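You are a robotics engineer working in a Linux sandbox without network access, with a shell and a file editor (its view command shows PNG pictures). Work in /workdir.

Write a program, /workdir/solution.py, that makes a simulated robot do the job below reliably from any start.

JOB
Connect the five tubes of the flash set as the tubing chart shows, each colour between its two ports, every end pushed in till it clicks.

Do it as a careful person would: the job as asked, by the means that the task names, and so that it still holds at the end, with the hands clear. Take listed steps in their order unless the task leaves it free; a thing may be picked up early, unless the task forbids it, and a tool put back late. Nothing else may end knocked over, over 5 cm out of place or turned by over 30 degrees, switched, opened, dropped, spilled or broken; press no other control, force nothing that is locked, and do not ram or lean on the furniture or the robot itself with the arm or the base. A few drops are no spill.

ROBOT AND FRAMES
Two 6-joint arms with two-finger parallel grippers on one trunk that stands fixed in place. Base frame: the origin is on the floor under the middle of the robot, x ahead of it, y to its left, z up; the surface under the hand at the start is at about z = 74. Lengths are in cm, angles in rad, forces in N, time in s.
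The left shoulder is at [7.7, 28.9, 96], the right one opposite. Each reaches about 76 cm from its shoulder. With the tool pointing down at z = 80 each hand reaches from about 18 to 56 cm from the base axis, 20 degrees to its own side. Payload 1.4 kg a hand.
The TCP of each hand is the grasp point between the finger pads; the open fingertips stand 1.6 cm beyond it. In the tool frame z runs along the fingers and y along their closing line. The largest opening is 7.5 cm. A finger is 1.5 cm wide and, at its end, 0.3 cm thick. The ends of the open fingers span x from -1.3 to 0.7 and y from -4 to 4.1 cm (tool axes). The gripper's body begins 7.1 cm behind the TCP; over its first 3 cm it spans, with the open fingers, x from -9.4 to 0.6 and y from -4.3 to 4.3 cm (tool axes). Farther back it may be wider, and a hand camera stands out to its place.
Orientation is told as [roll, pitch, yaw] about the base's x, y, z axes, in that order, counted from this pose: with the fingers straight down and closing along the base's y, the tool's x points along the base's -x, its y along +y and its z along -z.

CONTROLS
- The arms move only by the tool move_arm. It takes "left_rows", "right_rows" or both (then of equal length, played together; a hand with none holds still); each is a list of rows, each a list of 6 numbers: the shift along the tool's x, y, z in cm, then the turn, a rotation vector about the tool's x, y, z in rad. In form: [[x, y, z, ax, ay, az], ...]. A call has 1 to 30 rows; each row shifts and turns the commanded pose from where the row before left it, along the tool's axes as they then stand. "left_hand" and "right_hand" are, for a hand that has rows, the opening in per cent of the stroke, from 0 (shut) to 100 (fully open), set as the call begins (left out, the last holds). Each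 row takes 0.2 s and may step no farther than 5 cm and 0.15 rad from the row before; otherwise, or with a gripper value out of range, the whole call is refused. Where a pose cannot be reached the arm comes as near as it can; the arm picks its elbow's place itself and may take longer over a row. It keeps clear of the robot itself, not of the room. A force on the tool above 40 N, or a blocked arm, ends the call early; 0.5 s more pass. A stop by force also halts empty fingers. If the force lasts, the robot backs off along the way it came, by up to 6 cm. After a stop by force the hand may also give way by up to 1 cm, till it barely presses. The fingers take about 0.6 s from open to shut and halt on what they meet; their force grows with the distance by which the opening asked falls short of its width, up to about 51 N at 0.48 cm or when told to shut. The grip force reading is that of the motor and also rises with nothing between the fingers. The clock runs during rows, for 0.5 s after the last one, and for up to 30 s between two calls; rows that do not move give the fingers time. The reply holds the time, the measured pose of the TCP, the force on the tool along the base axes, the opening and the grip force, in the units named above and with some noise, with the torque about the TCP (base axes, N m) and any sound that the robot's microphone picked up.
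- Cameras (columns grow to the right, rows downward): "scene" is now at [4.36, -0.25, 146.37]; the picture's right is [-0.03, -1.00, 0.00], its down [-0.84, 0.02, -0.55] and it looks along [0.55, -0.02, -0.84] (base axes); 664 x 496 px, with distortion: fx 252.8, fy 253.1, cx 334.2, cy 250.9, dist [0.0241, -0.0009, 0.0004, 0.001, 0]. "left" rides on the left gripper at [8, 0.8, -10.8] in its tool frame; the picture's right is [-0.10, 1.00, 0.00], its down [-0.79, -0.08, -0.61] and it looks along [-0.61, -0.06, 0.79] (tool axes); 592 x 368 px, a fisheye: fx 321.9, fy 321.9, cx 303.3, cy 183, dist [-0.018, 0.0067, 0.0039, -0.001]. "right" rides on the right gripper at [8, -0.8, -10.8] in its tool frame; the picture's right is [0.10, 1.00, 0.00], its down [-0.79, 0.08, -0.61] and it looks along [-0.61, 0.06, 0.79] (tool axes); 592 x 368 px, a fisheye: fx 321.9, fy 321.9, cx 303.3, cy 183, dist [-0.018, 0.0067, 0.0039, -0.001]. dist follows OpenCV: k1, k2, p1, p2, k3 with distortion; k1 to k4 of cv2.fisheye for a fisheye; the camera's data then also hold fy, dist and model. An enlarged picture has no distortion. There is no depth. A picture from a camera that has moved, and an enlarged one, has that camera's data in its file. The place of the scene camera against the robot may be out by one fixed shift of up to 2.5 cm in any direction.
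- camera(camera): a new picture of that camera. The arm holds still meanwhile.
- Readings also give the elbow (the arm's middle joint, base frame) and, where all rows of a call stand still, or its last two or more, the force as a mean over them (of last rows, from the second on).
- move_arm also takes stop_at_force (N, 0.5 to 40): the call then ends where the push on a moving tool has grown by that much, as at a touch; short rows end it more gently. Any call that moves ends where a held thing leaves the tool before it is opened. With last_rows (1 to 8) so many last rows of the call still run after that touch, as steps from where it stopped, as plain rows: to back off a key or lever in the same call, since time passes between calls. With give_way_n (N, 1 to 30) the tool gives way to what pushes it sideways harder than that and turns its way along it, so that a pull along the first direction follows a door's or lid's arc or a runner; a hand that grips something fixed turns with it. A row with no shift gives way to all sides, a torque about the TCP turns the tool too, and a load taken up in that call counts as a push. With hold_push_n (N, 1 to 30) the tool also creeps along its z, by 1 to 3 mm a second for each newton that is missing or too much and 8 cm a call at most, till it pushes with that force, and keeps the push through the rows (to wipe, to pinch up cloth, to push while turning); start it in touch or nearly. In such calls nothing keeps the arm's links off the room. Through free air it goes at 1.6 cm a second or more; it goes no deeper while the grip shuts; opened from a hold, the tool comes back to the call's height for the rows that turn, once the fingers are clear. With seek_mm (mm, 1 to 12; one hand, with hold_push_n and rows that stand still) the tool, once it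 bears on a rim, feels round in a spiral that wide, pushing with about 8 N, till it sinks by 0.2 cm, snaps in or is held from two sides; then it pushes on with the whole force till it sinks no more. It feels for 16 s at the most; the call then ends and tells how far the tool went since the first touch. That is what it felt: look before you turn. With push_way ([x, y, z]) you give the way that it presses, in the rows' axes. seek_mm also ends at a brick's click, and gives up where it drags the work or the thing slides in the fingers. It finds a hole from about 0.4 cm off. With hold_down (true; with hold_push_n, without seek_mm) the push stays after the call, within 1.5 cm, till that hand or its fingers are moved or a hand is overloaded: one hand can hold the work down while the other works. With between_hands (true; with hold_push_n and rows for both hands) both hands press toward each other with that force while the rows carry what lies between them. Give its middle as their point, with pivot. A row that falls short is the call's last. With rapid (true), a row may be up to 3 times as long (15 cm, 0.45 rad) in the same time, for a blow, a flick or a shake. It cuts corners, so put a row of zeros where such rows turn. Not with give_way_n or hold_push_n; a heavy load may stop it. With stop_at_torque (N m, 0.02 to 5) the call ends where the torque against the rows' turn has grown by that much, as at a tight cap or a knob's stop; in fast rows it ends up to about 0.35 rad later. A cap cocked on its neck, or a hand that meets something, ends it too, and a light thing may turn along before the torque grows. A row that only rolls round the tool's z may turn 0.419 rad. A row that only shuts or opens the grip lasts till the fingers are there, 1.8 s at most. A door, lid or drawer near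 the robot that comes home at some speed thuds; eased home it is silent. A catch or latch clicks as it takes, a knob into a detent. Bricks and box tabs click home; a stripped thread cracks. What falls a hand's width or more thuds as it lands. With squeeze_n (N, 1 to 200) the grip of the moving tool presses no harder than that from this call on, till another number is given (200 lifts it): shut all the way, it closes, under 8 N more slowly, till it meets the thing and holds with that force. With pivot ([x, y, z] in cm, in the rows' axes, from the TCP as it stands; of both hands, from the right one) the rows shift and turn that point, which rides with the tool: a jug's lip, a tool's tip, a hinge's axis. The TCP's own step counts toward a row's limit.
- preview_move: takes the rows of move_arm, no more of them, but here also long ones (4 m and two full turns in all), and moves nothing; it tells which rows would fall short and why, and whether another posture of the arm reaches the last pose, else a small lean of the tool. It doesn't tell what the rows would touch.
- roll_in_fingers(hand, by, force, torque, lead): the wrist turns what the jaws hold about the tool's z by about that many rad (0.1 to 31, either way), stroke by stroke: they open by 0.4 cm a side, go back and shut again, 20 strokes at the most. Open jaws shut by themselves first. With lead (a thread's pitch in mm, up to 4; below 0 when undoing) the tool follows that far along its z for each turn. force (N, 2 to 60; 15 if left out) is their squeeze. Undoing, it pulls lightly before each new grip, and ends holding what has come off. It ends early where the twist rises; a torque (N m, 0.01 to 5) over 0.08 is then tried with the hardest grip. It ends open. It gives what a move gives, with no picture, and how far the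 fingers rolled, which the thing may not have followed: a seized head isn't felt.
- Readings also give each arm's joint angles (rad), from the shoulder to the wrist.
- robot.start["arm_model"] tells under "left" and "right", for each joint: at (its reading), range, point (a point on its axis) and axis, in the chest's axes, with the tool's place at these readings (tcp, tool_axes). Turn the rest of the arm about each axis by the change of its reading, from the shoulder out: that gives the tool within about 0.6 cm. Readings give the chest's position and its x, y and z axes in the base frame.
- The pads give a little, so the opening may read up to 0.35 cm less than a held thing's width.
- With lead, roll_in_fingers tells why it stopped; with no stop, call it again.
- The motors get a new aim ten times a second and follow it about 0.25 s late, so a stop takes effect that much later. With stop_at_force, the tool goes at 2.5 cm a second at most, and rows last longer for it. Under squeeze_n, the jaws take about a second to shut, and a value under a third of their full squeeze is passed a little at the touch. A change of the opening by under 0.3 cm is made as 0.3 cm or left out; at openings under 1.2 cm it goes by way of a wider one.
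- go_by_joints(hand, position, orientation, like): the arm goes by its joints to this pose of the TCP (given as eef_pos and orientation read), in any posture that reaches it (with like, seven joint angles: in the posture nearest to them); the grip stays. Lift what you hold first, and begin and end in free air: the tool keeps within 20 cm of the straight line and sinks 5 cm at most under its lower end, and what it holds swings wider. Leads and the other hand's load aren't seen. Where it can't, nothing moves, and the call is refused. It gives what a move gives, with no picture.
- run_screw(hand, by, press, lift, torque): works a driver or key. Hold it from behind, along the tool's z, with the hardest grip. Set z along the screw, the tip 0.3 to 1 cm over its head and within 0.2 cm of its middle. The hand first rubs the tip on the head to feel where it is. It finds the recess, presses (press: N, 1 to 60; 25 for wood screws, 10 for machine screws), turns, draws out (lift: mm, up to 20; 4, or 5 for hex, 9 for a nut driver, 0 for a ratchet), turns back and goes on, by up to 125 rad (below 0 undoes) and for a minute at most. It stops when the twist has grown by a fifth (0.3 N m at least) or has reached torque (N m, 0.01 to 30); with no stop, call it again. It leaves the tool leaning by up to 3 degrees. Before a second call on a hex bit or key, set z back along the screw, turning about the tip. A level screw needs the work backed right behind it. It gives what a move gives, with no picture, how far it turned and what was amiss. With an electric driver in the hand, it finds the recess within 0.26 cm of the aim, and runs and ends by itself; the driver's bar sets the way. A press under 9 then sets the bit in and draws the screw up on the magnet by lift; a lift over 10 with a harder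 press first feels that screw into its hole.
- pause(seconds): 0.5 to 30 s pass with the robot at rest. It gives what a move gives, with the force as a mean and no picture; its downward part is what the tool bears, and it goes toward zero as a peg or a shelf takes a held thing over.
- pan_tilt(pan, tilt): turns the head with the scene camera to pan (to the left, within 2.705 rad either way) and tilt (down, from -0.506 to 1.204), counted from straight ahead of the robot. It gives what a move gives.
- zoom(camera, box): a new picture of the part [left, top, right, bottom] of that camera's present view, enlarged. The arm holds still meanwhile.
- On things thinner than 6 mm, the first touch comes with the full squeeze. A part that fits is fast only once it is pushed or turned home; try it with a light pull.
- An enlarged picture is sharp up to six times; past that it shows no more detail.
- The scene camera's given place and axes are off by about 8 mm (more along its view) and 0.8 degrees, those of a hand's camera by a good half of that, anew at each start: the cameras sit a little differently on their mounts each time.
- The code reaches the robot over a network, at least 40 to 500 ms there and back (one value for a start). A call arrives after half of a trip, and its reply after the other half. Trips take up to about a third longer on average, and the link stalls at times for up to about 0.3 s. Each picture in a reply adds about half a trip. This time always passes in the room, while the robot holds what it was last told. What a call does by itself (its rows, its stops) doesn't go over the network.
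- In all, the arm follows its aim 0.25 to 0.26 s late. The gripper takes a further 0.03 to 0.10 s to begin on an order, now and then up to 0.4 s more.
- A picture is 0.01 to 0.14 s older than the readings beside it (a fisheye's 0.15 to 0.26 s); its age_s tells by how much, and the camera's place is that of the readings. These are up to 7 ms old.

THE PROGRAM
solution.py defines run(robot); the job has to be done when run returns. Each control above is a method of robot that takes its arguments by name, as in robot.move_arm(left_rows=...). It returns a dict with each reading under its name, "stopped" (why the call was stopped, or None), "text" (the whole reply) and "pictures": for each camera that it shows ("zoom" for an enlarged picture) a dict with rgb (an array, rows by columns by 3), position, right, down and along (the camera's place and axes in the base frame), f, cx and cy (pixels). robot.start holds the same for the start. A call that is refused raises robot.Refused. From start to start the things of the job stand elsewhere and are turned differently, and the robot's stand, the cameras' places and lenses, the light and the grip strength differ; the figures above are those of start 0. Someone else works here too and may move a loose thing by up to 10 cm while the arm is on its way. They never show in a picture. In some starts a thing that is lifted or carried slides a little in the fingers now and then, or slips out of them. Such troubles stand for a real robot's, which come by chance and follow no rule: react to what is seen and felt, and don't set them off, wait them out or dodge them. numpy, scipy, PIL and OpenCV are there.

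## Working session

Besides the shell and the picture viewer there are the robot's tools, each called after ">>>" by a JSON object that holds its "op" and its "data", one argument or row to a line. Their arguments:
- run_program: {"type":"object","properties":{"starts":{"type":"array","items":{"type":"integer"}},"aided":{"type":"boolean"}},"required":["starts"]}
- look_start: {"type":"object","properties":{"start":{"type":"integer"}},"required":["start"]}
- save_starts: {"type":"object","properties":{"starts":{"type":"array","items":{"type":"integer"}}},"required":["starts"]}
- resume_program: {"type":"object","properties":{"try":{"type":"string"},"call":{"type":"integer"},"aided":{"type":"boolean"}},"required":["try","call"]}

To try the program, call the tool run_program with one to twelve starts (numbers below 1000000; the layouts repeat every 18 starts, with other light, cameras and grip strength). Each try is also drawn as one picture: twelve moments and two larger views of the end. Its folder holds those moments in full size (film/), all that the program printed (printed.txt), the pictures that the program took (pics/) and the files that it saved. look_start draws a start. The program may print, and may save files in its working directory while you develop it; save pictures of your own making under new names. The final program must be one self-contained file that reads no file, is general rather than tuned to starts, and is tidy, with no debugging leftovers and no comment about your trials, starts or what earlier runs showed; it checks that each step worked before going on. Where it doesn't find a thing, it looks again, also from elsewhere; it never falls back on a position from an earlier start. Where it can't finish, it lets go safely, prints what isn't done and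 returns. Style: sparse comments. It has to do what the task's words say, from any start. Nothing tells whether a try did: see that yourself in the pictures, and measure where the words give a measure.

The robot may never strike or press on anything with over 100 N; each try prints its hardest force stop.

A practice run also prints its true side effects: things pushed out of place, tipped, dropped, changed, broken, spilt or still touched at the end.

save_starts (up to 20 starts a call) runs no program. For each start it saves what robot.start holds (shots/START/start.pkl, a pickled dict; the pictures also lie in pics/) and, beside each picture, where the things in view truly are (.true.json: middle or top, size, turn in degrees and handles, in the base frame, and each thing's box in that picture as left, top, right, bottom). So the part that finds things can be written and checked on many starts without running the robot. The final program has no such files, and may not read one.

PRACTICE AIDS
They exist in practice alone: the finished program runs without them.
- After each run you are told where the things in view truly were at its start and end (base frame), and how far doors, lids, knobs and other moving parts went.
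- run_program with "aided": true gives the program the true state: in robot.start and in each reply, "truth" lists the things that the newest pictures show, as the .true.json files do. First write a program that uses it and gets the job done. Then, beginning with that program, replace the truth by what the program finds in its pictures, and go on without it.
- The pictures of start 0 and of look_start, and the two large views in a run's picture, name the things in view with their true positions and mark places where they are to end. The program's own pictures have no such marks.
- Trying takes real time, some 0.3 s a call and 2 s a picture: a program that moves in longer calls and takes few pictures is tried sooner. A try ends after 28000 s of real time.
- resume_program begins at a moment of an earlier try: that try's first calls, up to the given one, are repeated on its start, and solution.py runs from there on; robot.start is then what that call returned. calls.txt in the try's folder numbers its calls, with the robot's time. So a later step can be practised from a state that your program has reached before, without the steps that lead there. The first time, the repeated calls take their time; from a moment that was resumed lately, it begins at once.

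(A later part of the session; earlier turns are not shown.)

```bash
        raise Halted(f"the {arm.hand} arm is caught")

    def perform(self, action, arm, *arguments):
        """Whether the action went through; the arm is parked in either case."""
        try:
            action(*arguments)
            return True
        except Halted as reason:
            print(f"\n  HALTED {str(reason)[:90]}", end="")  # DBG
            return False
        finally:
            self.withdraw(arm)
            print()  # DBG

    def work(self):
        self.find_set()
        for arm in self.rig.arms:
            if not any(self.perform(self.calibrate, arm, arm) for _ in range(3)):
                raise Halted(f"the {arm.hand} hand could not be located")
        self.survey()
        for _ in range(60):
            if not self.planner.layout.undone():
                return
            step = self.planner.choose()
            if step is None:
                self.look_elsewhere()
            else:
                print(f"\n[{self.rig.state['time_s']:.0f}] {step.arm.hand} {step.kind} {step.hold.plug.colour} b{step.hold.behind}", step.start[[0, 1, 3, 5]], step.end if isinstance(step.end, str) else step.end[[0, 1, 3]], end="")  # DBG
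                self.perform(getattr(self, step.kind), step.arm, step)
            self.survey()

    def run(self):
        try:
            self.work()
        except Halted as reason:
            print(f"Stopped: {reason}.")
        layout = self.planner and self.planner.layout
        undone = layout.undone() if layout else list(PORTS)
        print(f"Not done, no plug is home in: {', '.join(undone)}." if undone else "All five tubes are connected.")
E
python - <<'E'
s=open('/workdir/scene.py').read()
s=s.replace("from collections import Counter\n","from collections import Counter\nfrom contextlib import suppress\n")
s=s.replace('''    return origin + guess, yaw, R, t, count''','''    return (origin + guess, yaw, R, t) if count > 60 else None''')
s=s.replace('''"""The set's origin and yaw in the base frame, and the camera's pose in the set's frame."""''','''"""The set's origin and yaw in the base frame, and the camera's pose in the set's frame; None if it does not show."""''')
open('/workdir/scene.py','w').write(s)
d=open('/workdir/dev.py').read()
d=d.replace("set(j.planner.filled)","set(j.filled)").replace("if cal:\n","if cal and j.planner:\n")
d=d.replace("if v in fr.f_locals and 'survey' not in names: info.setdefault(v,fr.f_locals[v])","if v in fr.f_locals and 'survey' not in names: info.setdefault(v,fr.f_locals[v])\n                    if 'step' in fr.f_locals and getattr(fr.f_locals['step'],'hold',0): info.setdefault('hold',fr.f_locals['step'].hold)")
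open('/workdir/dev.py','w').write(d)
E
cat > t22.py <<'E'
"""offline planner: t22.py L | RUN first last step"""
from dev import *
import glob
from base import load
from lg import rundir
class R: pass
def cases():
    if sys.argv[1]=='L':
        Y0=[26.75,36.75,26.75,21.75,21.75,36.75,31.75,26.75,26.75]
        for s,(vs,tr) in enumerate(pickle.load(open('tmp/sv.pkl','rb'))):
            yield s,pickle.load(open(f'shots/{s}/start.pkl','rb')),vs,set(),np.r_[53.5 if s==1 else 48.5,Y0[s],74,np.zeros(37)],{}
    else:
        run=rundir(sys.argv[1]);fs=sorted(glob.glob(run+'/k/*scene_survey.pkl'));G=[fs[i:i+3] for i in range(0,len(fs),3)]
        for g in G[slice(*map(int,sys.argv[2:]))]:
            ds=[load(f) for f in g];yield int(ds[0]['read']['time_s']),pickle.load(open(run+'/start.pkl','rb')),[View(d).at(*ds[0]['scene_pose']) for d in ds],ds[0]['filled'],ds[0]['x'],ds[0]['tries'] if os.environ.get('TR') else {}
def job(st,vs,filled,x,tries):
    r=R();r.start=st;j=Job(r)
    j.rig.calibration=Calibration({a.hand:a.chain for a in j.rig.arms},vec(0,0,74),0);j.rig.calibration.x=x
    j.overview=lambda:vs;j.scene_pose=vs[0].R,vs[0].t;j.filled=set(filled)
    j.planner=Planner(j.rig.arms,(-18.8,-74.2));j.planner.tries.update(tries);return j
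if __name__=='__main__':
  for name,*a in cases():
    j=job(*a);P=j.planner
    print(name,end=' ');t0=time.time();j.survey();t1=time.time();st=P.choose()
    print('  ->',*((st.arm.hand,st.kind,st.hold.plug.colour,'b',st.hold.behind,st.start[[0,1,3,5]],st.end if isinstance(st.end,str) else st.end[[0,1,3]]) if st else [None]),f'({t1-t0:.1f}+{time.time()-t1:.1f}s)')
E
python t22.py L | grep -v loose; python t22.py 011_start0 3 9; python t22.py 011_start0 18 20;  python t22.py 011_start3 11 15
```

```text
 red:shif 5.3 blu:shif 4.9 bla:conn 10.3 yel:shif 7.2 gre:rake 1.2  -> left rake green b 3.3 [ -1.71 -15.38  -1.57   0.4 ] [ -6.5  -15.38  -1.57] (1.2+0.8s)
 red:conn 0.3 blu:shif 4.8 bla:shif -0.9 yel:shif 23.2 gre:rake 1.2  -> right shift black b 0.3 [ -3.05 -54.3   -1.4    0.2 ] [ -9.91 -54.92  -1.19] (1.1+0.8s)
 red:conn 0.4 blu:rake 1.2 bla:rake 1.2 yel:rake 1.8 gre:shif 9.1  -> left connect red b 0.3 [ -8.91 -14.72  -1.59   0.  ] PUMP A (1.7+1.0s)
 red:shif -2.3 blu:shif 5.8 bla:shif -2.0 yel:conn 5.3 gre:shif 9.1  -> left shift red b 0.3 [-2.13 11.63  1.57  0.  ] [-11.09   8.5    1.45] (1.1+0.5s)
 red:conn 0.4 blu:pull 11.6 bla:shif 7.0 yel:conn 5.2 gre:shif 10.5  -> left connect red b 0.3 [-6.21 12.78  1.5   0.  ] SOLVENTS A (1.1+0.8s)
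 red:shif -2.5 blu:shif 4.4 bla:shif 5.7 yel:shif -0.2 gre:conn 7.5  -> left shift red b 0.3 [-4.03  9.28  1.64  0.  ] [-12.21  14.51   1.88] (1.1+0.5s)
 red:conn 0.3 blu:shif 5.2 bla:shif -1.2 yel:conn 5.9 gre:shif 16.9  -> right shift black b 0.3 [ -3.45 -55.73  -1.52   0.2 ] [ -9.76 -68.9   -1.69] (1.1+0.8s)
 red:shif -2.1 blu:shif 4.7 bla:pull 9.5 yel:conn 12.3 gre:shif 8.9  -> left shift red b 0.3 [ 0.13  7.68  1.47 -0.2 ] [-9.74 14.51  1.79] (1.2+0.7s)
 red:conn 0.2 blu:rake 1.2 bla:shif 5.5 yel:shif 5.0 gre:shif 9.7  -> left connect red b 0.3 [-10.12  12.77   1.51   0.  ] SOLVENTS A (1.2+0.7s)
187 loose red(-6.1,-15.0,102|0.94) red(-19.7,-36.1,208|0.00) blu(-13.6,-68.2,-91|0.97) blu(-12.9,-36.4,87|0.96) bla(-9.7,-11.0,96|0.91) bla(-4.5,-50.9,-73|0.89) yel(-11.7,-33.7,161|0.91) yel(1.0,-67.2,-77|0.88) gre(-9.8,-62.9,-91|0.97) gre(-3.7,-26.3,53|0.68)
 red:pull -5.7 blu:shif 4.8 bla:conn 24.3 yel:shif 16.5 gre:conn 7.5  -> left pull red b 3.3 [-16.73 -34.62  -2.65   0.  ] [-10.14 -24.59  -2.26] (1.4+0.9s)
248 loose red(-5.7,-14.1,102|0.95) red(-19.9,-36.2,205|0.00) blu(-13.6,-68.2,-91|0.97) blu(-12.9,-36.3,86|0.91) bla(-9.7,-11.0,96|0.91) bla(-4.5,-50.9,-73|0.83) yel(-11.7,-33.7,160|0.89) yel(1.0,-67.2,-77|0.86) gre(-3.3,-25.6,43|0.72)
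 red:pull -5.7 blu:shif 13.5 bla:pull -0.8 yel:shif 16.1 gre:pull 4.0  -> left pull red b 3.3 [-16.91 -34.8   -2.68   0.  ] [-10.04 -24.96  -2.29] (1.3+1.1s)
284 (COLUMN OUT out 0.16)loose red(-0.7,-17.6,86|0.82) red(-20.5,-35.8,202|0.00) blu(-12.9,-36.4,88|0.97) blu(-13.6,-68.3,-91|0.96) bla(-8.9,-19.1,91|0.92) bla(-6.9,-59.5,-82|0.90) yel(-11.8,-33.9,158|0.87) yel(1.0,-67.3,-77|0.84) gre(-5.9,-30.0,55|0.94)
 red:pull -5.6 blu:shif 11.9 bla:conn 24.3 yel:shif 15.7 gre:shif 0.4  -> left pull red b 3.3 [-17.47 -34.58  -2.74   0.  ] [-10.07 -25.13  -2.34] (1.3+1.0s)
340 (COLUMN OUT out 0.18)loose red(-0.8,-17.0,84|0.81) red(-20.7,-35.6,199|0.00) blu(-12.9,-36.4,88|0.97) blu(-13.6,-68.3,-91|0.96) bla(-9.0,-19.1,91|0.92) bla(-6.9,-59.5,-82|0.90) yel(-11.7,-33.9,157|0.88) yel(1.0,-67.3,-77|0.86)
 red:pull -5.4 blu:shif 4.8 bla:conn 17.3 yel:shif 8.5  -> left pull red b 4.3 [-16.68 -34.23  -2.78   0.  ] [-11.44 -28.18  -2.47] (1.1+0.7s)
370 (COLUMN OUT out 0.20)loose red(-11.5,-23.9,2|0.95) red(-20.7,-24.5,182|0.00) blu(-12.9,-36.4,88|0.97) blu(-13.6,-68.3,-91|0.96) bla(-14.3,-20.2,105|0.92) bla(-6.9,-59.5,-81|0.89) yel(-11.9,-33.5,149|0.92) yel(1.0,-67.3,-77|0.85)
 red:pull -4.5 blu:shif 4.7 bla:conn 18.1 yel:shif 7.6  -> left pull red b 3.3 [-17.38 -24.4    0.03   0.  ] [-11.19 -14.12   0.63] (1.3+0.6s)
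488 (COLUMN OUT out 0.18)loose red(-20.7,-0.8,190|0.00) blu(-12.9,-36.4,88|0.97) blu(-13.6,-68.3,-91|0.96) bla(-14.4,-20.3,107|0.93) bla(-6.9,-59.5,-82|0.90) yel(-11.9,-33.4,149|0.90) yel(1.0,-67.3,-77|0.86)
 red:pull -8.4 blu:shif 4.7 bla:conn 10.3 yel:shif 7.3  -> left pull red b 4.3 [-16.42  -0.2    0.07   0.  ] [-6.29  6.23  0.46] (1.1+0.3s)
587 loose bla(-11.3,-61.0,-62|0.94) bla(-6.8,-24.9,44|0.88) gre(-11.1,-19.6,78|0.00)
 bla:conn 11.3 gre:pull 0.1  -> left pull green b 3.3 [-11.74 -22.87  -1.73   0.  ] [-14.21 -26.02  -2.03] (1.1+0.1s)
637 loose bla(-7.5,-25.6,58|0.80) gre(-11.0,-19.6,77|0.00)
 bla:pull 0.2 gre:pull 0.1  -> left pull green b 3.3 [-11.73 -22.84  -1.74   0.  ] [-14.2  -25.98  -2.03] (1.0+0.2s)
695 (PUMP OUT gone)loose bla(-5.8,-37.0,6|0.96) yel(-6.0,-28.4,112|0.93) gre(-10.3,-18.4,73|0.83)
 bla:conn 3.4 yel:shif 12.9 gre:pull -0.6  -> left pull green b 0.8 [-10.55 -19.2   -1.86   0.  ] [ -9.72 -23.12  -1.44] (1.0+0.2s)
752 (PUMP B out 0.12)loose bla(-5.8,-36.7,10|0.96) yel(-5.9,-28.4,112|0.90)
 bla:conn -3.6 yel:shif 5.2  -> right connect black b 0.3 [ -6.05 -36.78   0.18   0.  ] DETECTOR OUT (1.0+0.1s)
```

```bash
cd /workdir; ls; cat solution.py; cat dev.py; wc -l core.py scene.py job.py; cat core.py
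```

```text
__pycache__
base.py
core.py
dev.py
exp8.py
exp9.py
hs.py
job.py
lg.py
mont.py
panel.py
pics
pv.py
runs
scene.py
shots
show.py
solution.py
start0
t1.py
t10.py
t11.py
t12.py
t13.py
t14.py
t15.py
t16.py
t17.py
t18.py
t19.py
t2.py
t20.py
t21.py
t22.py
t3.py
t4.py
t5.py
t6.py
t7.py
t8.py
t9.py
tmp
import sys; sys.path.insert(0,'/workdir'); from dev import run
import os,pickle,time,sys
from job import *
np.set_printoptions(precision=2,suppress=True,linewidth=220)
class Rec:
    """wraps the robot: keeps pictures with the readings beside them, and all calls"""
    def __init__(s,robot):
        s.r=robot;s.start=robot.start;s.Refused=robot.Refused;s.n=0;s.last=robot.start;s.job=None
        os.makedirs('k',exist_ok=True);s.log=open('calls.pkl','wb')
        pickle.dump(robot.start,open('start.pkl','wb'))
    def __getattr__(s,name):
        def f(**k):
            r=getattr(s.r,name)(**k);s.n+=1
            if 'left_eef_pos' in r: s.last=r
            fr=sys._getframe();names=[];info={}
            while fr:
                if fr.f_code.co_filename.endswith('job.py'):
                    names.append(fr.f_code.co_name)
                    for v in('hold','port'):
                        if v in fr.f_locals and 'survey' not in names: info.setdefault(v,fr.f_locals[v])
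                    if 'step' in fr.f_locals and getattr(fr.f_locals['step'],'hold',0): info.setdefault('hold',fr.f_locals['step'].hold)
                fr=fr.f_back
            read={a:b for a,b in s.last.items() if a not in('pictures','text','truth')}
            j=s.job;cal=j.rig.calibration if j else None
            pickle.dump(dict(n=s.n,name=name,fn=names,read=read,aims=[a.aim for a in j.rig.arms] if j else None,x=cal.x.copy() if cal else None),s.log);s.log.flush()
            for key,p in r.get('pictures',{}).items():
                d=dict(p);d['read']=read;d['truth']=r.get('truth');d['info']=info
                d['rgb']=cv2.imencode('.jpg',p['rgb'][...,::-1],[1,97,cv2.IMWRITE_JPEG_SAMPLING_FACTOR,cv2.IMWRITE_JPEG_SAMPLING_FACTOR_444])[1]
                if cal and j.planner:
                    d['x']=cal.x.copy();d['filled']=set(j.filled);d['scene_pose']=j.scene_pose;d['edges']=j.planner.edges;d['tries']=dict(j.planner.tries)
                    for a in j.rig.arms:
                        if a.hand==k.get('camera'): d['mount']=a.mount();d['frame']=a.frame()
                pickle.dump(d,open(f"k/{s.n:04d}_{k.get('camera')}_{[n for n in names if n!='overview'][0]}.pkl",'wb'))
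            return r
        return f
def run(robot):
    robot=Rec(robot);robot.job=Job(robot);robot.job.run()
  584 core.py
  312 scene.py
  615 job.py
 1511 total
import cv2
import numpy as np
from scipy import ndimage
from scipy.optimize import least_squares
from scipy.spatial import cKDTree
from scipy.spatial.transform import Rotation

# Lengths are in cm. The set's frame: x into its front, y to the left from
# the port SOLVENTS A, z up from the bench.
PORTS = {"SOLVENTS A": 0.0, "SOLVENTS B": -5.6, "PUMP A": -12.8, "PUMP B": -18.3,
         "PUMP OUT": -23.8, "DETECTOR IN": -31.0, "DETECTOR OUT": -36.6,
         "COLUMN IN": -44.0, "COLUMN OUT": -49.6, "COLLECT IN": -57.8}
PORT_Y = np.array(list(PORTS.values()))
MODULES = [(3.2, -8.8), (-9.8, -26.8), (-27.8, -39.8), (-40.8, -52.8), (-53.8, -61.8)]
PORT_Z, RING, BAND, SET_TOP = 2.6, 0.835, (5.2, 6.6), 7.1
BENCH_Z, CLEAR = 74.0, 8.5

HANDS = ("left", "right")
JOINTS = [0, 1, 3, 4, 5, 6]
DOWN = np.diag([-1.0, 1.0, -1.0])
X, Y, Z = np.eye(3)
STROKE = 7.5
TIP = np.array([0.6, 0.0, 1.6])
TIP_HALF = 0.13
STILL = [0.0] * 6
STIFFNESS = 100 * np.array([200, 250, 250, 13.6, 11, 11])  # N cm per rad
PARKED = np.array([-1.1, 0.15, 1.6, 1.39, 1.57, 0.0])
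ELBOW_LEAST, BODY_FRONT = 0.55, 20.5


def vec(*v):
    return np.array(v, float)


def rot(v):
    return cv2.Rodrigues(np.asarray(v, float))[0]


def rotvec(R):
    return Rotation.from_matrix(R).as_rotvec()


def unit(v):
    return v / np.linalg.norm(v, axis=-1, keepdims=True)


def skew(v):
    return np.array([[0, -v[2], v[1]], [v[2], 0, -v[0]], [-v[1], v[0], 0]])


def wrap(a):
    return (a + np.pi) % (2 * np.pi) - np.pi


def heading(yaw):
    return vec(np.cos(yaw), np.sin(yaw), 0)


def attitude(yaw, tilt, lean=0.0):
    """Fingers down, swung forward by tilt, leaning about the heading, turned to yaw."""
    return rot(yaw * Z) @ rot(lean * X) @ rot(-tilt * Y) @ DOWN


class View:
    """A picture with its camera's pose (R, t) in some frame."""

    def __init__(self, pic):
        self.rgb = np.asarray(pic["rgb"])
        self.R = Rotation.from_matrix(np.array([pic["right"], pic["down"], pic["along"]]).T).as_matrix()
        self.t = np.array(pic["position"], float)
        self.f = vec(pic["f"], pic.get("fy", pic["f"]))
        self.c = vec(pic["cx"], pic["cy"])
        self.model, self.dist = pic.get("model"), pic.get("dist")

    def at(self, R, t):
        other = object.__new__(View)
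        other.__dict__.update(self.__dict__, R=R, t=t)
        return other

    def project(self, points):
        p = (np.asarray(points, float) - self.t) @ self.R
        k = self.dist
        if self.model == "fisheye":
            r = np.hypot(p[..., 0], p[..., 1]) + 1e-9
            a = np.arctan2(r, p[..., 2])
            scale = a * (1 + k[0] * a**2 + k[1] * a**4 + k[2] * a**6 + k[3] * a**8) / r
        else:
            scale = 1 / np.maximum(p[..., 2], 1e-3)
            if self.model:
                r2 = np.minimum((p[..., 0]**2 + p[..., 1]**2) * scale**2, 9)
                scale = scale * (1 + k[0] * r2 + k[1] * r2**2)
        return p[..., :2] * scale[..., None] * self.f + self.c

    def rays(self, uv):
        xy = (np.asarray(uv, float) - self.c) / self.f
        return unit(np.concatenate([xy, np.ones_like(xy[..., :1])], -1)) @ self.R.T

    def box(self, points):
        uv = self.project(points)
        size = self.rgb.shape[1::-1]
        lo, hi = np.clip(uv.min(0), 0, size), np.clip(uv.max(0), 0, size)
        return [int(v) for v in (*lo, *np.ceil(hi))]

    def read(self, image, points):
        return sample(image, self.project(points))

    def brightness(self):
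        return np.log(cv2.GaussianBlur(self.rgb[..., :2].astype(np.float32).mean(2), (0, 0), 0.8) + 12)


def sample(image, uv):
    uv = np.clip(uv, -9, 9999).astype(np.float32)
    return cv2.remap(image, uv[..., 0], uv[..., 1], cv2.INTER_LINEAR, borderValue=(np.nan,) * 4)


def peaks(score, size, least):
    return np.argwhere((score == cv2.dilate(score, np.ones((size, size)))) & (score > least))


# ---- the set's front as a landmark ----

def front_edges():
    points, normals = [], []
    for y in PORT_Y:
        for a in np.arange(20) * np.pi / 10:
            n = vec(0, np.cos(a), np.sin(a))
            if n[2] < 0.9:
                points.append(vec(0, y, PORT_Z) + RING * n)
                normals.append(n)
    for left, right in MODULES:
        for y in np.arange(left - 0.6, right + 0.5, -0.5):
            points += [vec(0, y, BAND[0]), vec(0, y, BAND[1])]
            normals += [-Z, Z]
    return np.array(points), np.array(normals)


EDGE_POINTS, EDGE_NORMALS = front_edges()


def on_front(rays, R, t):
    d = rays @ R.T
    return t - d * (t[0] / d[:, 0])[:, None]


def find_rings(view, y_range, z_range, s=8):
    """Dark rings on the plane x = 0, as (y, z, score)."""
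    ys, zs = np.arange(*y_range, 1 / s), np.arange(*z_range, 1 / s)
    y, z = np.meshgrid(ys, zs)
    flat = view.read(view.brightness(), np.stack([0 * y, y, z], -1))
    seen = np.isfinite(flat)
    dz, dy = np.mgrid[-12:13, -12:13] / s
    r = np.hypot(dy, dz)
    ring = np.clip((r - RING) * s + 0.5, 0, 1).astype(np.float32)
    mask = ((r < 1.35) & (r > 0.4) & (dz < 1.05)).astype(np.float32)
    score = cv2.matchTemplate(np.nan_to_num(flat), ring, cv2.TM_CCOEFF_NORMED, mask=mask)
    score = np.nan_to_num(score, posinf=0, neginf=0)
    score[(cv2.erode(seen.astype(np.uint8), np.ones((21, 21)))[12:-12, 12:-12] == 0) | (score > 1)] = 0
    i, j = peaks(score, 9, 0.7).T
    return np.c_[ys[j + 12], zs[i + 12], score[i, j]]


def match_rings(rings, reach):
    """Pairs (port, ring) of the row of ports that fits the rings best."""
    best, pairs = 0, np.zeros((0, 2), int)
    scale, slope = [a.ravel() for a in np.meshgrid(np.arange(0.88, 1.125, 0.01), np.arange(-0.12, 0.125, 0.015))]
    for ring in rings:
        for y in PORT_Y:
            shift = np.linalg.norm(ring[:2] - [y, PORT_Z])
            if shift > reach:
                continue
            row = ring[:2] + np.stack([np.outer(scale, PORT_Y - y), np.outer(slope, PORT_Y - y)], -1)
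            dist = np.linalg.norm(row[:, :, None] - rings[:, :2], axis=-1)
            near, which = dist.min(2), dist.argmin(2)
            value = (rings[which, 2] * np.clip(1 - near / 0.6, 0, 1)).sum(1) - 0.3 * shift / reach
            k = value.argmax()
            if value[k] > best:
                best, pairs = value[k], np.c_[np.arange(len(PORT_Y)), which[k]][near[k] < 0.6]
    return pairs


def pose_from_rings(view, rings, pairs, spread):
    rays = (np.c_[np.zeros(len(pairs)), rings[pairs[:, 1], :2]] - view.t) @ view.R
    ports = np.c_[PORT_Y[pairs[:, 0]], np.full(len(pairs), PORT_Z)]

    def misfit(x):
        hit = on_front(rays, rot(x[3:]) @ view.R, view.t + x[:3])
        return np.r_[(hit[:, 1:] - ports).ravel() / 0.08, x / np.repeat(spread, 3)]

    x = least_squares(misfit, np.zeros(6)).x
    return view.at(rot(x[3:]) @ view.R, view.t + x[:3])


def fit_front(views, prior, spread, ranges=(0.5, 0.3, 0.15, 0.1)):
    """Camera pose from the edges of rings and bands in views that share it.

    Gives R, t, the information that the edges hold, and how many of them fit."""
    R, t = views[0].R, views[0].t
    images = [v.brightness() for v in views]
    for reach in ranges:
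        steps = np.linspace(-reach - 0.06, reach + 0.06, 41)
        step = steps[1] - steps[0]
        w = max(1, round(0.06 / step))
        found = []
        for view, image in zip(views, images):
            profile = view.at(R, t).read(image, EDGE_POINTS[:, None] + steps[:, None] * EDGE_NORMALS[:, None])
            rise = np.nan_to_num(profile[:, 2 * w:] - profile[:, :-2 * w])
            i, j = np.arange(len(rise)), rise.argmax(1)
            good = (rise[i, j] > 0.12) & (j > 0) & (j < rise.shape[1] - 1) & np.isfinite(profile).all(1)
            j = np.clip(j, 1, rise.shape[1] - 2)
            a, b, c = rise[i, j - 1], rise[i, j], rise[i, j + 1]
            offset = steps[j + w] + step * 0.5 * (a - c) / np.minimum(a - 2 * b + c, -1e-6)
            found.append(np.c_[i, offset][good])
        index, offset = np.vstack(found).T
        if len(index) < 12:
            return R, t, np.zeros((6, 6)), 0
        points, normals = EDGE_POINTS[index.astype(int)], EDGE_NORMALS[index.astype(int)]
        rays = (points + offset[:, None] * normals - t) @ R

        def miss(x):
            return ((on_front(rays, rot(x[3:]) @ R, t + x[:3]) - points) * normals).sum(1)

        def misfit(x):
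            e = miss(x) / (reach / 3)
            away = np.r_[t + x[:3] - prior.t, rotvec(rot(x[3:]) @ R @ prior.R.T)]
            return np.r_[np.sign(e) * np.sqrt(np.log1p(e * e)), away / np.repeat(spread, 3)]

        x = least_squares(misfit, np.zeros(6)).x
        fits = np.abs(miss(x)) < 0.04
        slope = np.array([(miss(x + d) - miss(x))[fits] / 1e-4 for d in 1e-4 * np.eye(6)])
        R, t = rot(x[3:]) @ R, t + x[:3]
    return R, t, slope @ slope.T / 0.04**2, int(fits.sum())


def sight_front(view, reach, spread):
    """fit_front for one view whose pose may be out by reach at the front."""
    rings = find_rings(view, (-68, 10), (-5, 11))
    pairs = match_rings(rings, reach)
    if not len(pairs):
        return view.R, view.t, np.zeros((6, 6)), 0
    return fit_front([pose_from_rings(view, rings, pairs, spread)], view, spread)


def find_fingertips(views, gap):
    """Shift of the hand camera on its mount, from views given in the tool's frame."""
    view = views[0]
    backlit = np.sort([v.rgb.astype(np.float32).max(2) for v in views], 0)[-2]
    rays, tips = [], []
    for side in (-1, 1):
        tip = TIP + side * (gap / 2 + TIP_HALF) * Y
        half = 1.5 * view.f[0] / np.linalg.norm(tip - view.t)
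        steps = np.arange(-half, half, 0.25)
        uv = view.project(tip) + np.stack(np.meshgrid(steps, steps), -1)
        patch = sample(backlit, uv)
        dark, bright = np.percentile(patch, [3, 60])
        labels, _ = ndimage.label(ndimage.binary_opening(patch < dark + 0.4 * (bright - dark), iterations=2))
        finger = labels == np.bincount(labels[labels > 0]).argmax()
        point = uv[finger]
        rays.append(view.rays(point[point[:, 1] < point[:, 1].min() + half * 0.05].mean(0)))
        tips.append(tip)
    across = [np.eye(3) - np.outer(r, r) for r in rays]
    return np.linalg.solve(sum(across), sum(a @ p for a, p in zip(across, tips))) - view.t


# ---- arms ----

class Chain:
    """Kinematics of one arm in the base frame."""

    def __init__(self, start, hand):
        model, chest = start["arm_model"][hand], np.array(start["chest position"])
        self.at = np.array(model["at"])[JOINTS]
        self.low, self.high = np.array(model["range"])[JOINTS].T
        self.low[2] = ELBOW_LEAST
        self.points = np.array(model["point"])[JOINTS] + chest
        self.axes = unit(np.array(model["axis"])[JOINTS])
        self.tcp = np.array(model["tcp"]) + chest
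        self.tool = Rotation.from_matrix(np.array(model["tool_axes"]).T).as_matrix()
        self.bearing = np.arctan2(-self.axes[1, 0], self.axes[1, 1])
        wrist = self.points[5] + self.axes[5] * ((self.points[4] - self.points[5]) @ self.axes[5])
        self.wrist = (wrist - self.tcp) @ self.tool
        self.links = [self.in_plane(v, self.bearing) for v in np.diff([*self.points[:4], wrist], axis=0)]
        self.senses = np.sign([self.axes[0, 2], 1, 1, 1, self.axes[4] @ heading(self.bearing),
                               self.axes[5] @ self.tool[:, 2]])

    def forward(self, q):
        R, t = np.eye(3), np.zeros(3)
        points, axes = np.empty((6, 3)), np.empty((6, 3))
        for i in range(6):
            points[i], axes[i] = R @ self.points[i] + t, R @ self.axes[i]
            R = R @ rot(self.axes[i] * (q[i] - self.at[i]))
            t = points[i] - R @ self.points[i]
        return R @ self.tcp + t, R @ self.tool, points, axes

    def in_plane(self, v, bearing):
        """A vector as reach + i * height, in the upright plane of the arm."""
        return complex(v @ heading(bearing), v[2])

    def inverse(self, p, R):
        """The joint angles for a pose, with the elbow up; it is straight for a pose too far away."""
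        wrist = p + R @ self.wrist - self.points[0]
        bearing = np.arctan2(wrist[1], wrist[0])
        shoulder, upper, fore, link = self.links
        pitch = np.angle(link / self.in_plane(R[:, 2], bearing))
        span = self.in_plane(wrist, bearing) - shoulder - link * np.exp(-1j * pitch)
        rise = np.arccos(np.clip((abs(upper)**2 + abs(span)**2 - abs(fore)**2) / (2 * abs(upper * span)), -1, 1))
        elbow = abs(upper) * np.exp(1j * (np.angle(span) + rise))
        turns = np.diff([0, np.angle(upper / elbow), np.angle(fore / (span - elbow)), pitch])
        across = heading(bearing + np.pi / 2)
        hinge, first = np.cross(R[:, 2], across) @ R, heading(self.bearing) @ self.tool
        roll = np.angle(complex(*first[:2]) / complex(*hinge[:2]))
        swivel = np.arcsin(R[:, 2] @ across) - np.arcsin(self.tool[:, 2] @ heading(self.bearing + np.pi / 2))
        change = np.r_[wrap(bearing - self.bearing), turns, swivel, roll]
        return wrap(self.at + self.senses * change)

    def weight(self, q):
        """Rough gravity torques (N m), by which the joints sag."""
        _, R, points, axes = self.forward(q)
        centres = [points[1], points[1:3].mean(0), points[2:4].mean(0), points[4], points[5], points[5] + 3 * R[:, 2]]
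        moments = vec(0, 1.2, 1.0, 0.35, 0.35, 0.6)[:, None] * 0.0981
        return np.array([np.cross((moments * (centres - points[i]))[i:].sum(0), -Z) @ axes[i] for i in range(6)])


class Calibration:
    """Where the set stands, and how each arm's true pose differs from its readings.

    x: the set's origin and yaw; then for each hand its joints' offsets, their sag
    under load, and a small shift and turn of the hand itself."""

    ARM_SPREAD = np.r_[[0.02, 0.02, 0.02, 0.04, 0.03, 0.03], [1e-5, 0.002, 0.002, 0.012, 0.012, 1e-5],
                       [0.1] * 3, [0.006] * 3]

    def __init__(self, chains, origin, yaw):
        self.chains, self.sightings = chains, []
        self.prior = np.r_[origin[:2], BENCH_Z, yaw, np.zeros(36)]
        self.spread = np.r_[2.0, 2.0, 0.4, 0.015, self.ARM_SPREAD, self.ARM_SPREAD]
        self.x = self.prior.copy()

    @staticmethod
    def part(hand):
        return slice(4, 22) if hand == "left" else slice(22, 40)

    def true_pose(self, hand, p, R, q):
        """The hand's pose in the set's frame, from its readings."""
        chain, x = self.chains[hand], self.x[self.part(hand)]
        p0, R0 = chain.forward(q)[:2]
        p1, R1 = chain.forward(q + x[:6] + x[6:12] * chain.weight(q))[:2]
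        p, R = p1 + R1 @ R0.T @ (p - p0), R1 @ R0.T @ R
        back = rot(-self.x[3] * Z)
        return back @ (p + R @ x[12:15] - self.x[:3]), back @ R @ rot(x[15:])

    def sightings_of(self, hand):
        return [sighting for sighting in self.sightings if sighting[0] == hand]

    def in_base(self, p, R):
        turn = rot(self.x[3] * Z)
        return turn @ p + self.x[:3], turn @ R

    def add(self, hand, reading, mount, R, t, information):
        loose = np.diag(np.repeat([0.07, 0.003], 3)**2)
        weight = information @ np.linalg.inv(np.eye(6) + loose @ information)
        self.sightings.append((hand, reading, mount, R, t, weight))
        for _ in range(3):
            normal, pull = np.diag(self.spread**-2), (self.prior - self.x) / self.spread**2
            for sighting in self.sightings:
                error, jac, weight = self.linearise(*sighting)
                trust = 1 / max(1, np.sqrt(abs(error @ weight @ error)) / 5)
                normal += trust * jac.T @ weight @ jac
                pull += trust * jac.T @ weight @ error
            self.x += np.linalg.solve(normal, pull)

    def linearise(self, hand, reading, mount, R, t, weight):
        p, turned = self.true_pose(hand, *reading)
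        camera = p + turned @ mount[1]
        back = rot(-self.x[3] * Z)
        _, _, points, axes = self.chains[hand].forward(reading[2])
        points, axes = (points - self.x[:3]) @ back.T, axes @ back.T
        joints = np.vstack([np.cross(axes, camera - points).T, axes.T])
        jac = np.zeros((6, 40))
        jac[:3, :3], jac[:, 3] = -back, -np.r_[np.cross(Z, camera), Z]
        jac[:, self.part(hand)] = np.c_[joints, joints * self.chains[hand].weight(reading[2]),
                                        np.vstack([turned, np.zeros((3, 3))]),
                                        np.vstack([skew(p - camera) @ turned, turned])]
        return np.r_[t - camera, rotvec(R @ (turned @ mount[0]).T)], jac, weight


def rows_between(p0, R0, p1, R1, step, turn):
    spin = rotvec(R0.T @ R1)
    n = int(max(1, np.ceil(np.linalg.norm(p1 - p0) / step), np.ceil(np.linalg.norm(spin) / turn)))
    return [np.r_[(R0 @ rot(spin * i / n)).T @ (p1 - p0) / n, spin / n].tolist() for i in range(n)]


def frame(pose):
    """The TCP's place and axes for a pose: the fingertips' x, y, z, then yaw, tilt, lean."""
    R = attitude(*pose[3:])
    return pose[:3] - R @ TIP, R


def raised(pose, z):
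    return np.r_[pose[:2], z, pose[3:]]


class Halted(Exception):
    """A step did not go as planned."""


class Arm:
    def __init__(self, rig, hand):
        self.rig, self.hand = rig, hand
        self.side = 1 if hand == "left" else -1
        self.chain = Chain(rig.state, hand)
        self.aim = self.reading()[:2]
        self.goal = None
        self.fisheye = self.in_tool(rig.state["pictures"][hand])
        self.shift = np.zeros(3)

    def sense(self, name):
        return np.array(self.rig.state[f"{self.hand}_{name}"], float)

    def reading(self):
        R = Rotation.from_euler("xyz", self.sense("orientation")).as_matrix() @ DOWN
        return self.sense("eef_pos"), R, self.sense("joint angles")[JOINTS]

    def frame(self):
        return self.rig.calibration.true_pose(self.hand, *self.reading())

    def pose(self):
        p, R = self.frame()
        back, lean, yaw = Rotation.from_matrix(R @ DOWN).as_euler("yxz")
        return np.r_[p + R @ TIP, yaw, -back, lean]

    def tip(self):
        return self.pose()[:3]

    def in_tool(self, picture):
        view, (p, R, _) = View(picture), self.reading()
        return view.at(R.T @ view.R, R.T @ (view.t - p))

    def mount(self):
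        return self.fisheye.R, self.fisheye.t + self.shift

    def look(self, box):
        """An enlarged picture, with its camera in the hand's frame."""
        return View(self.rig.zoom(self.hand, box)).at(*self.mount())

    def look_at(self, point, half):
        corners = point + half * (np.array([[-1, -1, 0], [-1, 1, 0], [1, -1, 0], [1, 1, 0]]) @ self.fisheye.R.T)
        return self.look(self.fisheye.at(*self.mount()).box(corners))

    def in_set(self, view):
        p, R = self.frame()
        return view.at(R @ view.R, p + R @ view.t)

    def reaches(self, pose, margin=0.07):
        calibration = self.rig.calibration
        p, R = calibration.in_base(*frame(pose))
        q = self.chain.inverse(p, R) - calibration.x[calibration.part(self.hand)][:6]
        return (min((q - self.chain.low).min(), (self.chain.high - q).min()) > margin
                and (p + R @ self.fisheye.t)[0] > BODY_FRONT)

    def solve(self, pose):
        """The reading at which the hand truly has this pose."""
        calibration = self.rig.calibration
        p, R = want_p, want_R = calibration.in_base(*frame(pose))
        for _ in range(3):
            got_p, got_R = calibration.in_base(*calibration.true_pose(self.hand, p, R, self.chain.inverse(p, R)))
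            p, R = p + want_p - got_p, want_R @ got_R.T @ R
        return p, R

    def play(self, rows, gap=None, **options):
        if gap is not None:
            options[f"{self.hand}_hand"] = float(np.clip(100 * gap / STROKE, 0, 100))
        for i in range(0, len(rows), 30):
            reply = self.rig.call("move_arm", **{f"{self.hand}_rows": rows[i:i + 30]}, **options)
            trouble = reply["stopped"] or next((key for key in reply if "out of reach" in key), None)
            if trouble:
                self.aim = self.reading()[:2]
                self.goal = None if self.goal is None else self.pose()
                raise Halted(trouble)

    def drive(self, aims, step=4.0, turn=0.13, rest=0, **options):
        """Through poses given as readings."""
        rows = []
        for aim in aims:
            rows += rows_between(*self.aim, *aim, step, turn)
            self.aim = aim
        self.play(rows + [STILL] * rest, **options)

    def move(self, *poses, **options):
        """Through true poses of the set's frame."""
        aims = []
        for pose in poses:
            legs = 1 + int(np.abs(pose - self.goal)[3:].max() / 0.6)
            aims += [self.solve(between) for between in np.linspace(self.goal, pose, legs + 1)[1:]]
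            self.goal = pose
        self.drive(aims, **options)

    def swing(self, end):
        """Aims that lead to these joint angles: the arm draws in high, turns, and reaches out again."""
        start = self.chain.inverse(*self.aim)
        drawn = [np.r_[q[0], PARKED[1:3], np.clip(q[1:4].sum() - PARKED[1:3].sum(), 1.0, 1.4), q[4:]]
                 for q in (start, end)]
        aims = []
        for a, b in zip([start, *drawn], [*drawn, end]):
            steps = int(max(np.abs(b - a).max(), np.abs(b - a)[[0, 4, 5]].sum() / 1.2) / 0.12 + 0.9)
            aims += [self.chain.forward(q)[:2] for q in np.linspace(a, b, steps + 1)[1:]]
        return aims

    def reach_out(self, pose, gap):
        above = self.solve(raised(pose, max(pose[2], CLEAR)))
        self.goal = pose
        self.drive([*self.swing(self.chain.inverse(*above)), self.solve(pose)], 4.9, 0.148, rest=2, gap=gap)

    def park(self):
        if self.goal is not None and self.tip()[2] < CLEAR:
            self.move(np.r_[self.tip()[:2], CLEAR, self.goal[3:]], step=2.5)
        self.drive(self.swing(PARKED), 4.9, 0.148, rest=1)
        self.goal = None

    def nudge(self, shift, turn=np.eye(3), **options):
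        """A small step from the present aim, along the set's axes."""
        axes = rot(self.rig.calibration.x[3] * Z)
        self.drive([(self.aim[0] + axes @ shift, axes @ turn @ axes.T @ self.aim[1])], **options)

    def settle(self, within=0.07, tries=3):
        """Works off what the soft joints leave undone."""
        p, R = frame(self.goal)
        for _ in range(tries):
            here, turned = self.frame()
            if np.linalg.norm(p - here) < within and np.linalg.norm(rotvec(R @ turned.T)) < 0.02:
                break
            self.nudge(0.8 * np.clip(p - here, -1.5, 1.5), R @ turned.T, rest=1)
            if np.linalg.norm(self.sense("contact_force")) > 20:
                raise Halted("the hand is caught on something")

    def touch_down(self):
        """Lowers the fingertips until they bear lightly on something; gives their height."""
        self.nudge((0.85 - self.tip()[2]) * Z, step=0.4, rest=2, stop_at_force=22)
        idle = min(self.sense("mean force")[2], 5)
        aside = 0.6 * (self.goal[:3] - self.tip()) * (1, 1, 0)
        for _ in range(8):
            height = self.tip()[2]
            self.nudge(aside - 0.22 * Z, rest=2)
            short, aside = 0.22 - (height - self.tip()[2]), 0 * aside
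            if self.sense("mean force")[2] > idle + (2.5 if short > 0.11 else 8):
                break
        return self.tip()[2]

    def grip(self, gap):
        self.play([STILL] * 4, gap=gap)
        return float(self.sense("finger_gap"))

    def press(self, aim, point, force):
        """Aims past a pose by as much as the joints yield when that point of the tool exerts the force."""
        q = self.reading()[2]
        p, R, points, axes = self.chain.forward(q)
        bent_p, bent_R = self.chain.forward(q + np.cross(axes, p + R @ point - points) @ force / STIFFNESS)[:2]
        self.drive([(aim[0] + bent_p - p, bent_R @ R.T @ aim[1])], step=0.5, rest=2)


class Rig:
    def __init__(self, robot):
        self.robot, self.state = robot, robot.start
        self.arms = [Arm(self, hand) for hand in HANDS]
        self.calibration = None
        self.sounds = []

    def call(self, name, **arguments):
        try:
            reply = getattr(self.robot, name)(**arguments)
        except self.robot.Refused as refusal:
            for arm in self.arms:
                arm.aim = arm.reading()[:2]
            raise Halted(f"{name} was refused: {refusal}") from refusal
        if "left_eef_pos" in reply:
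            self.state = reply
        if reply.get("heard"):
            self.sounds.append(str(reply["heard"]))
        return reply

    def heard(self, *words):
        return any(word in sound for word in words for sound in self.sounds)

    def zoom(self, camera, box):
        return self.call("zoom", camera=camera, box=box)["pictures"]["zoom"]
```

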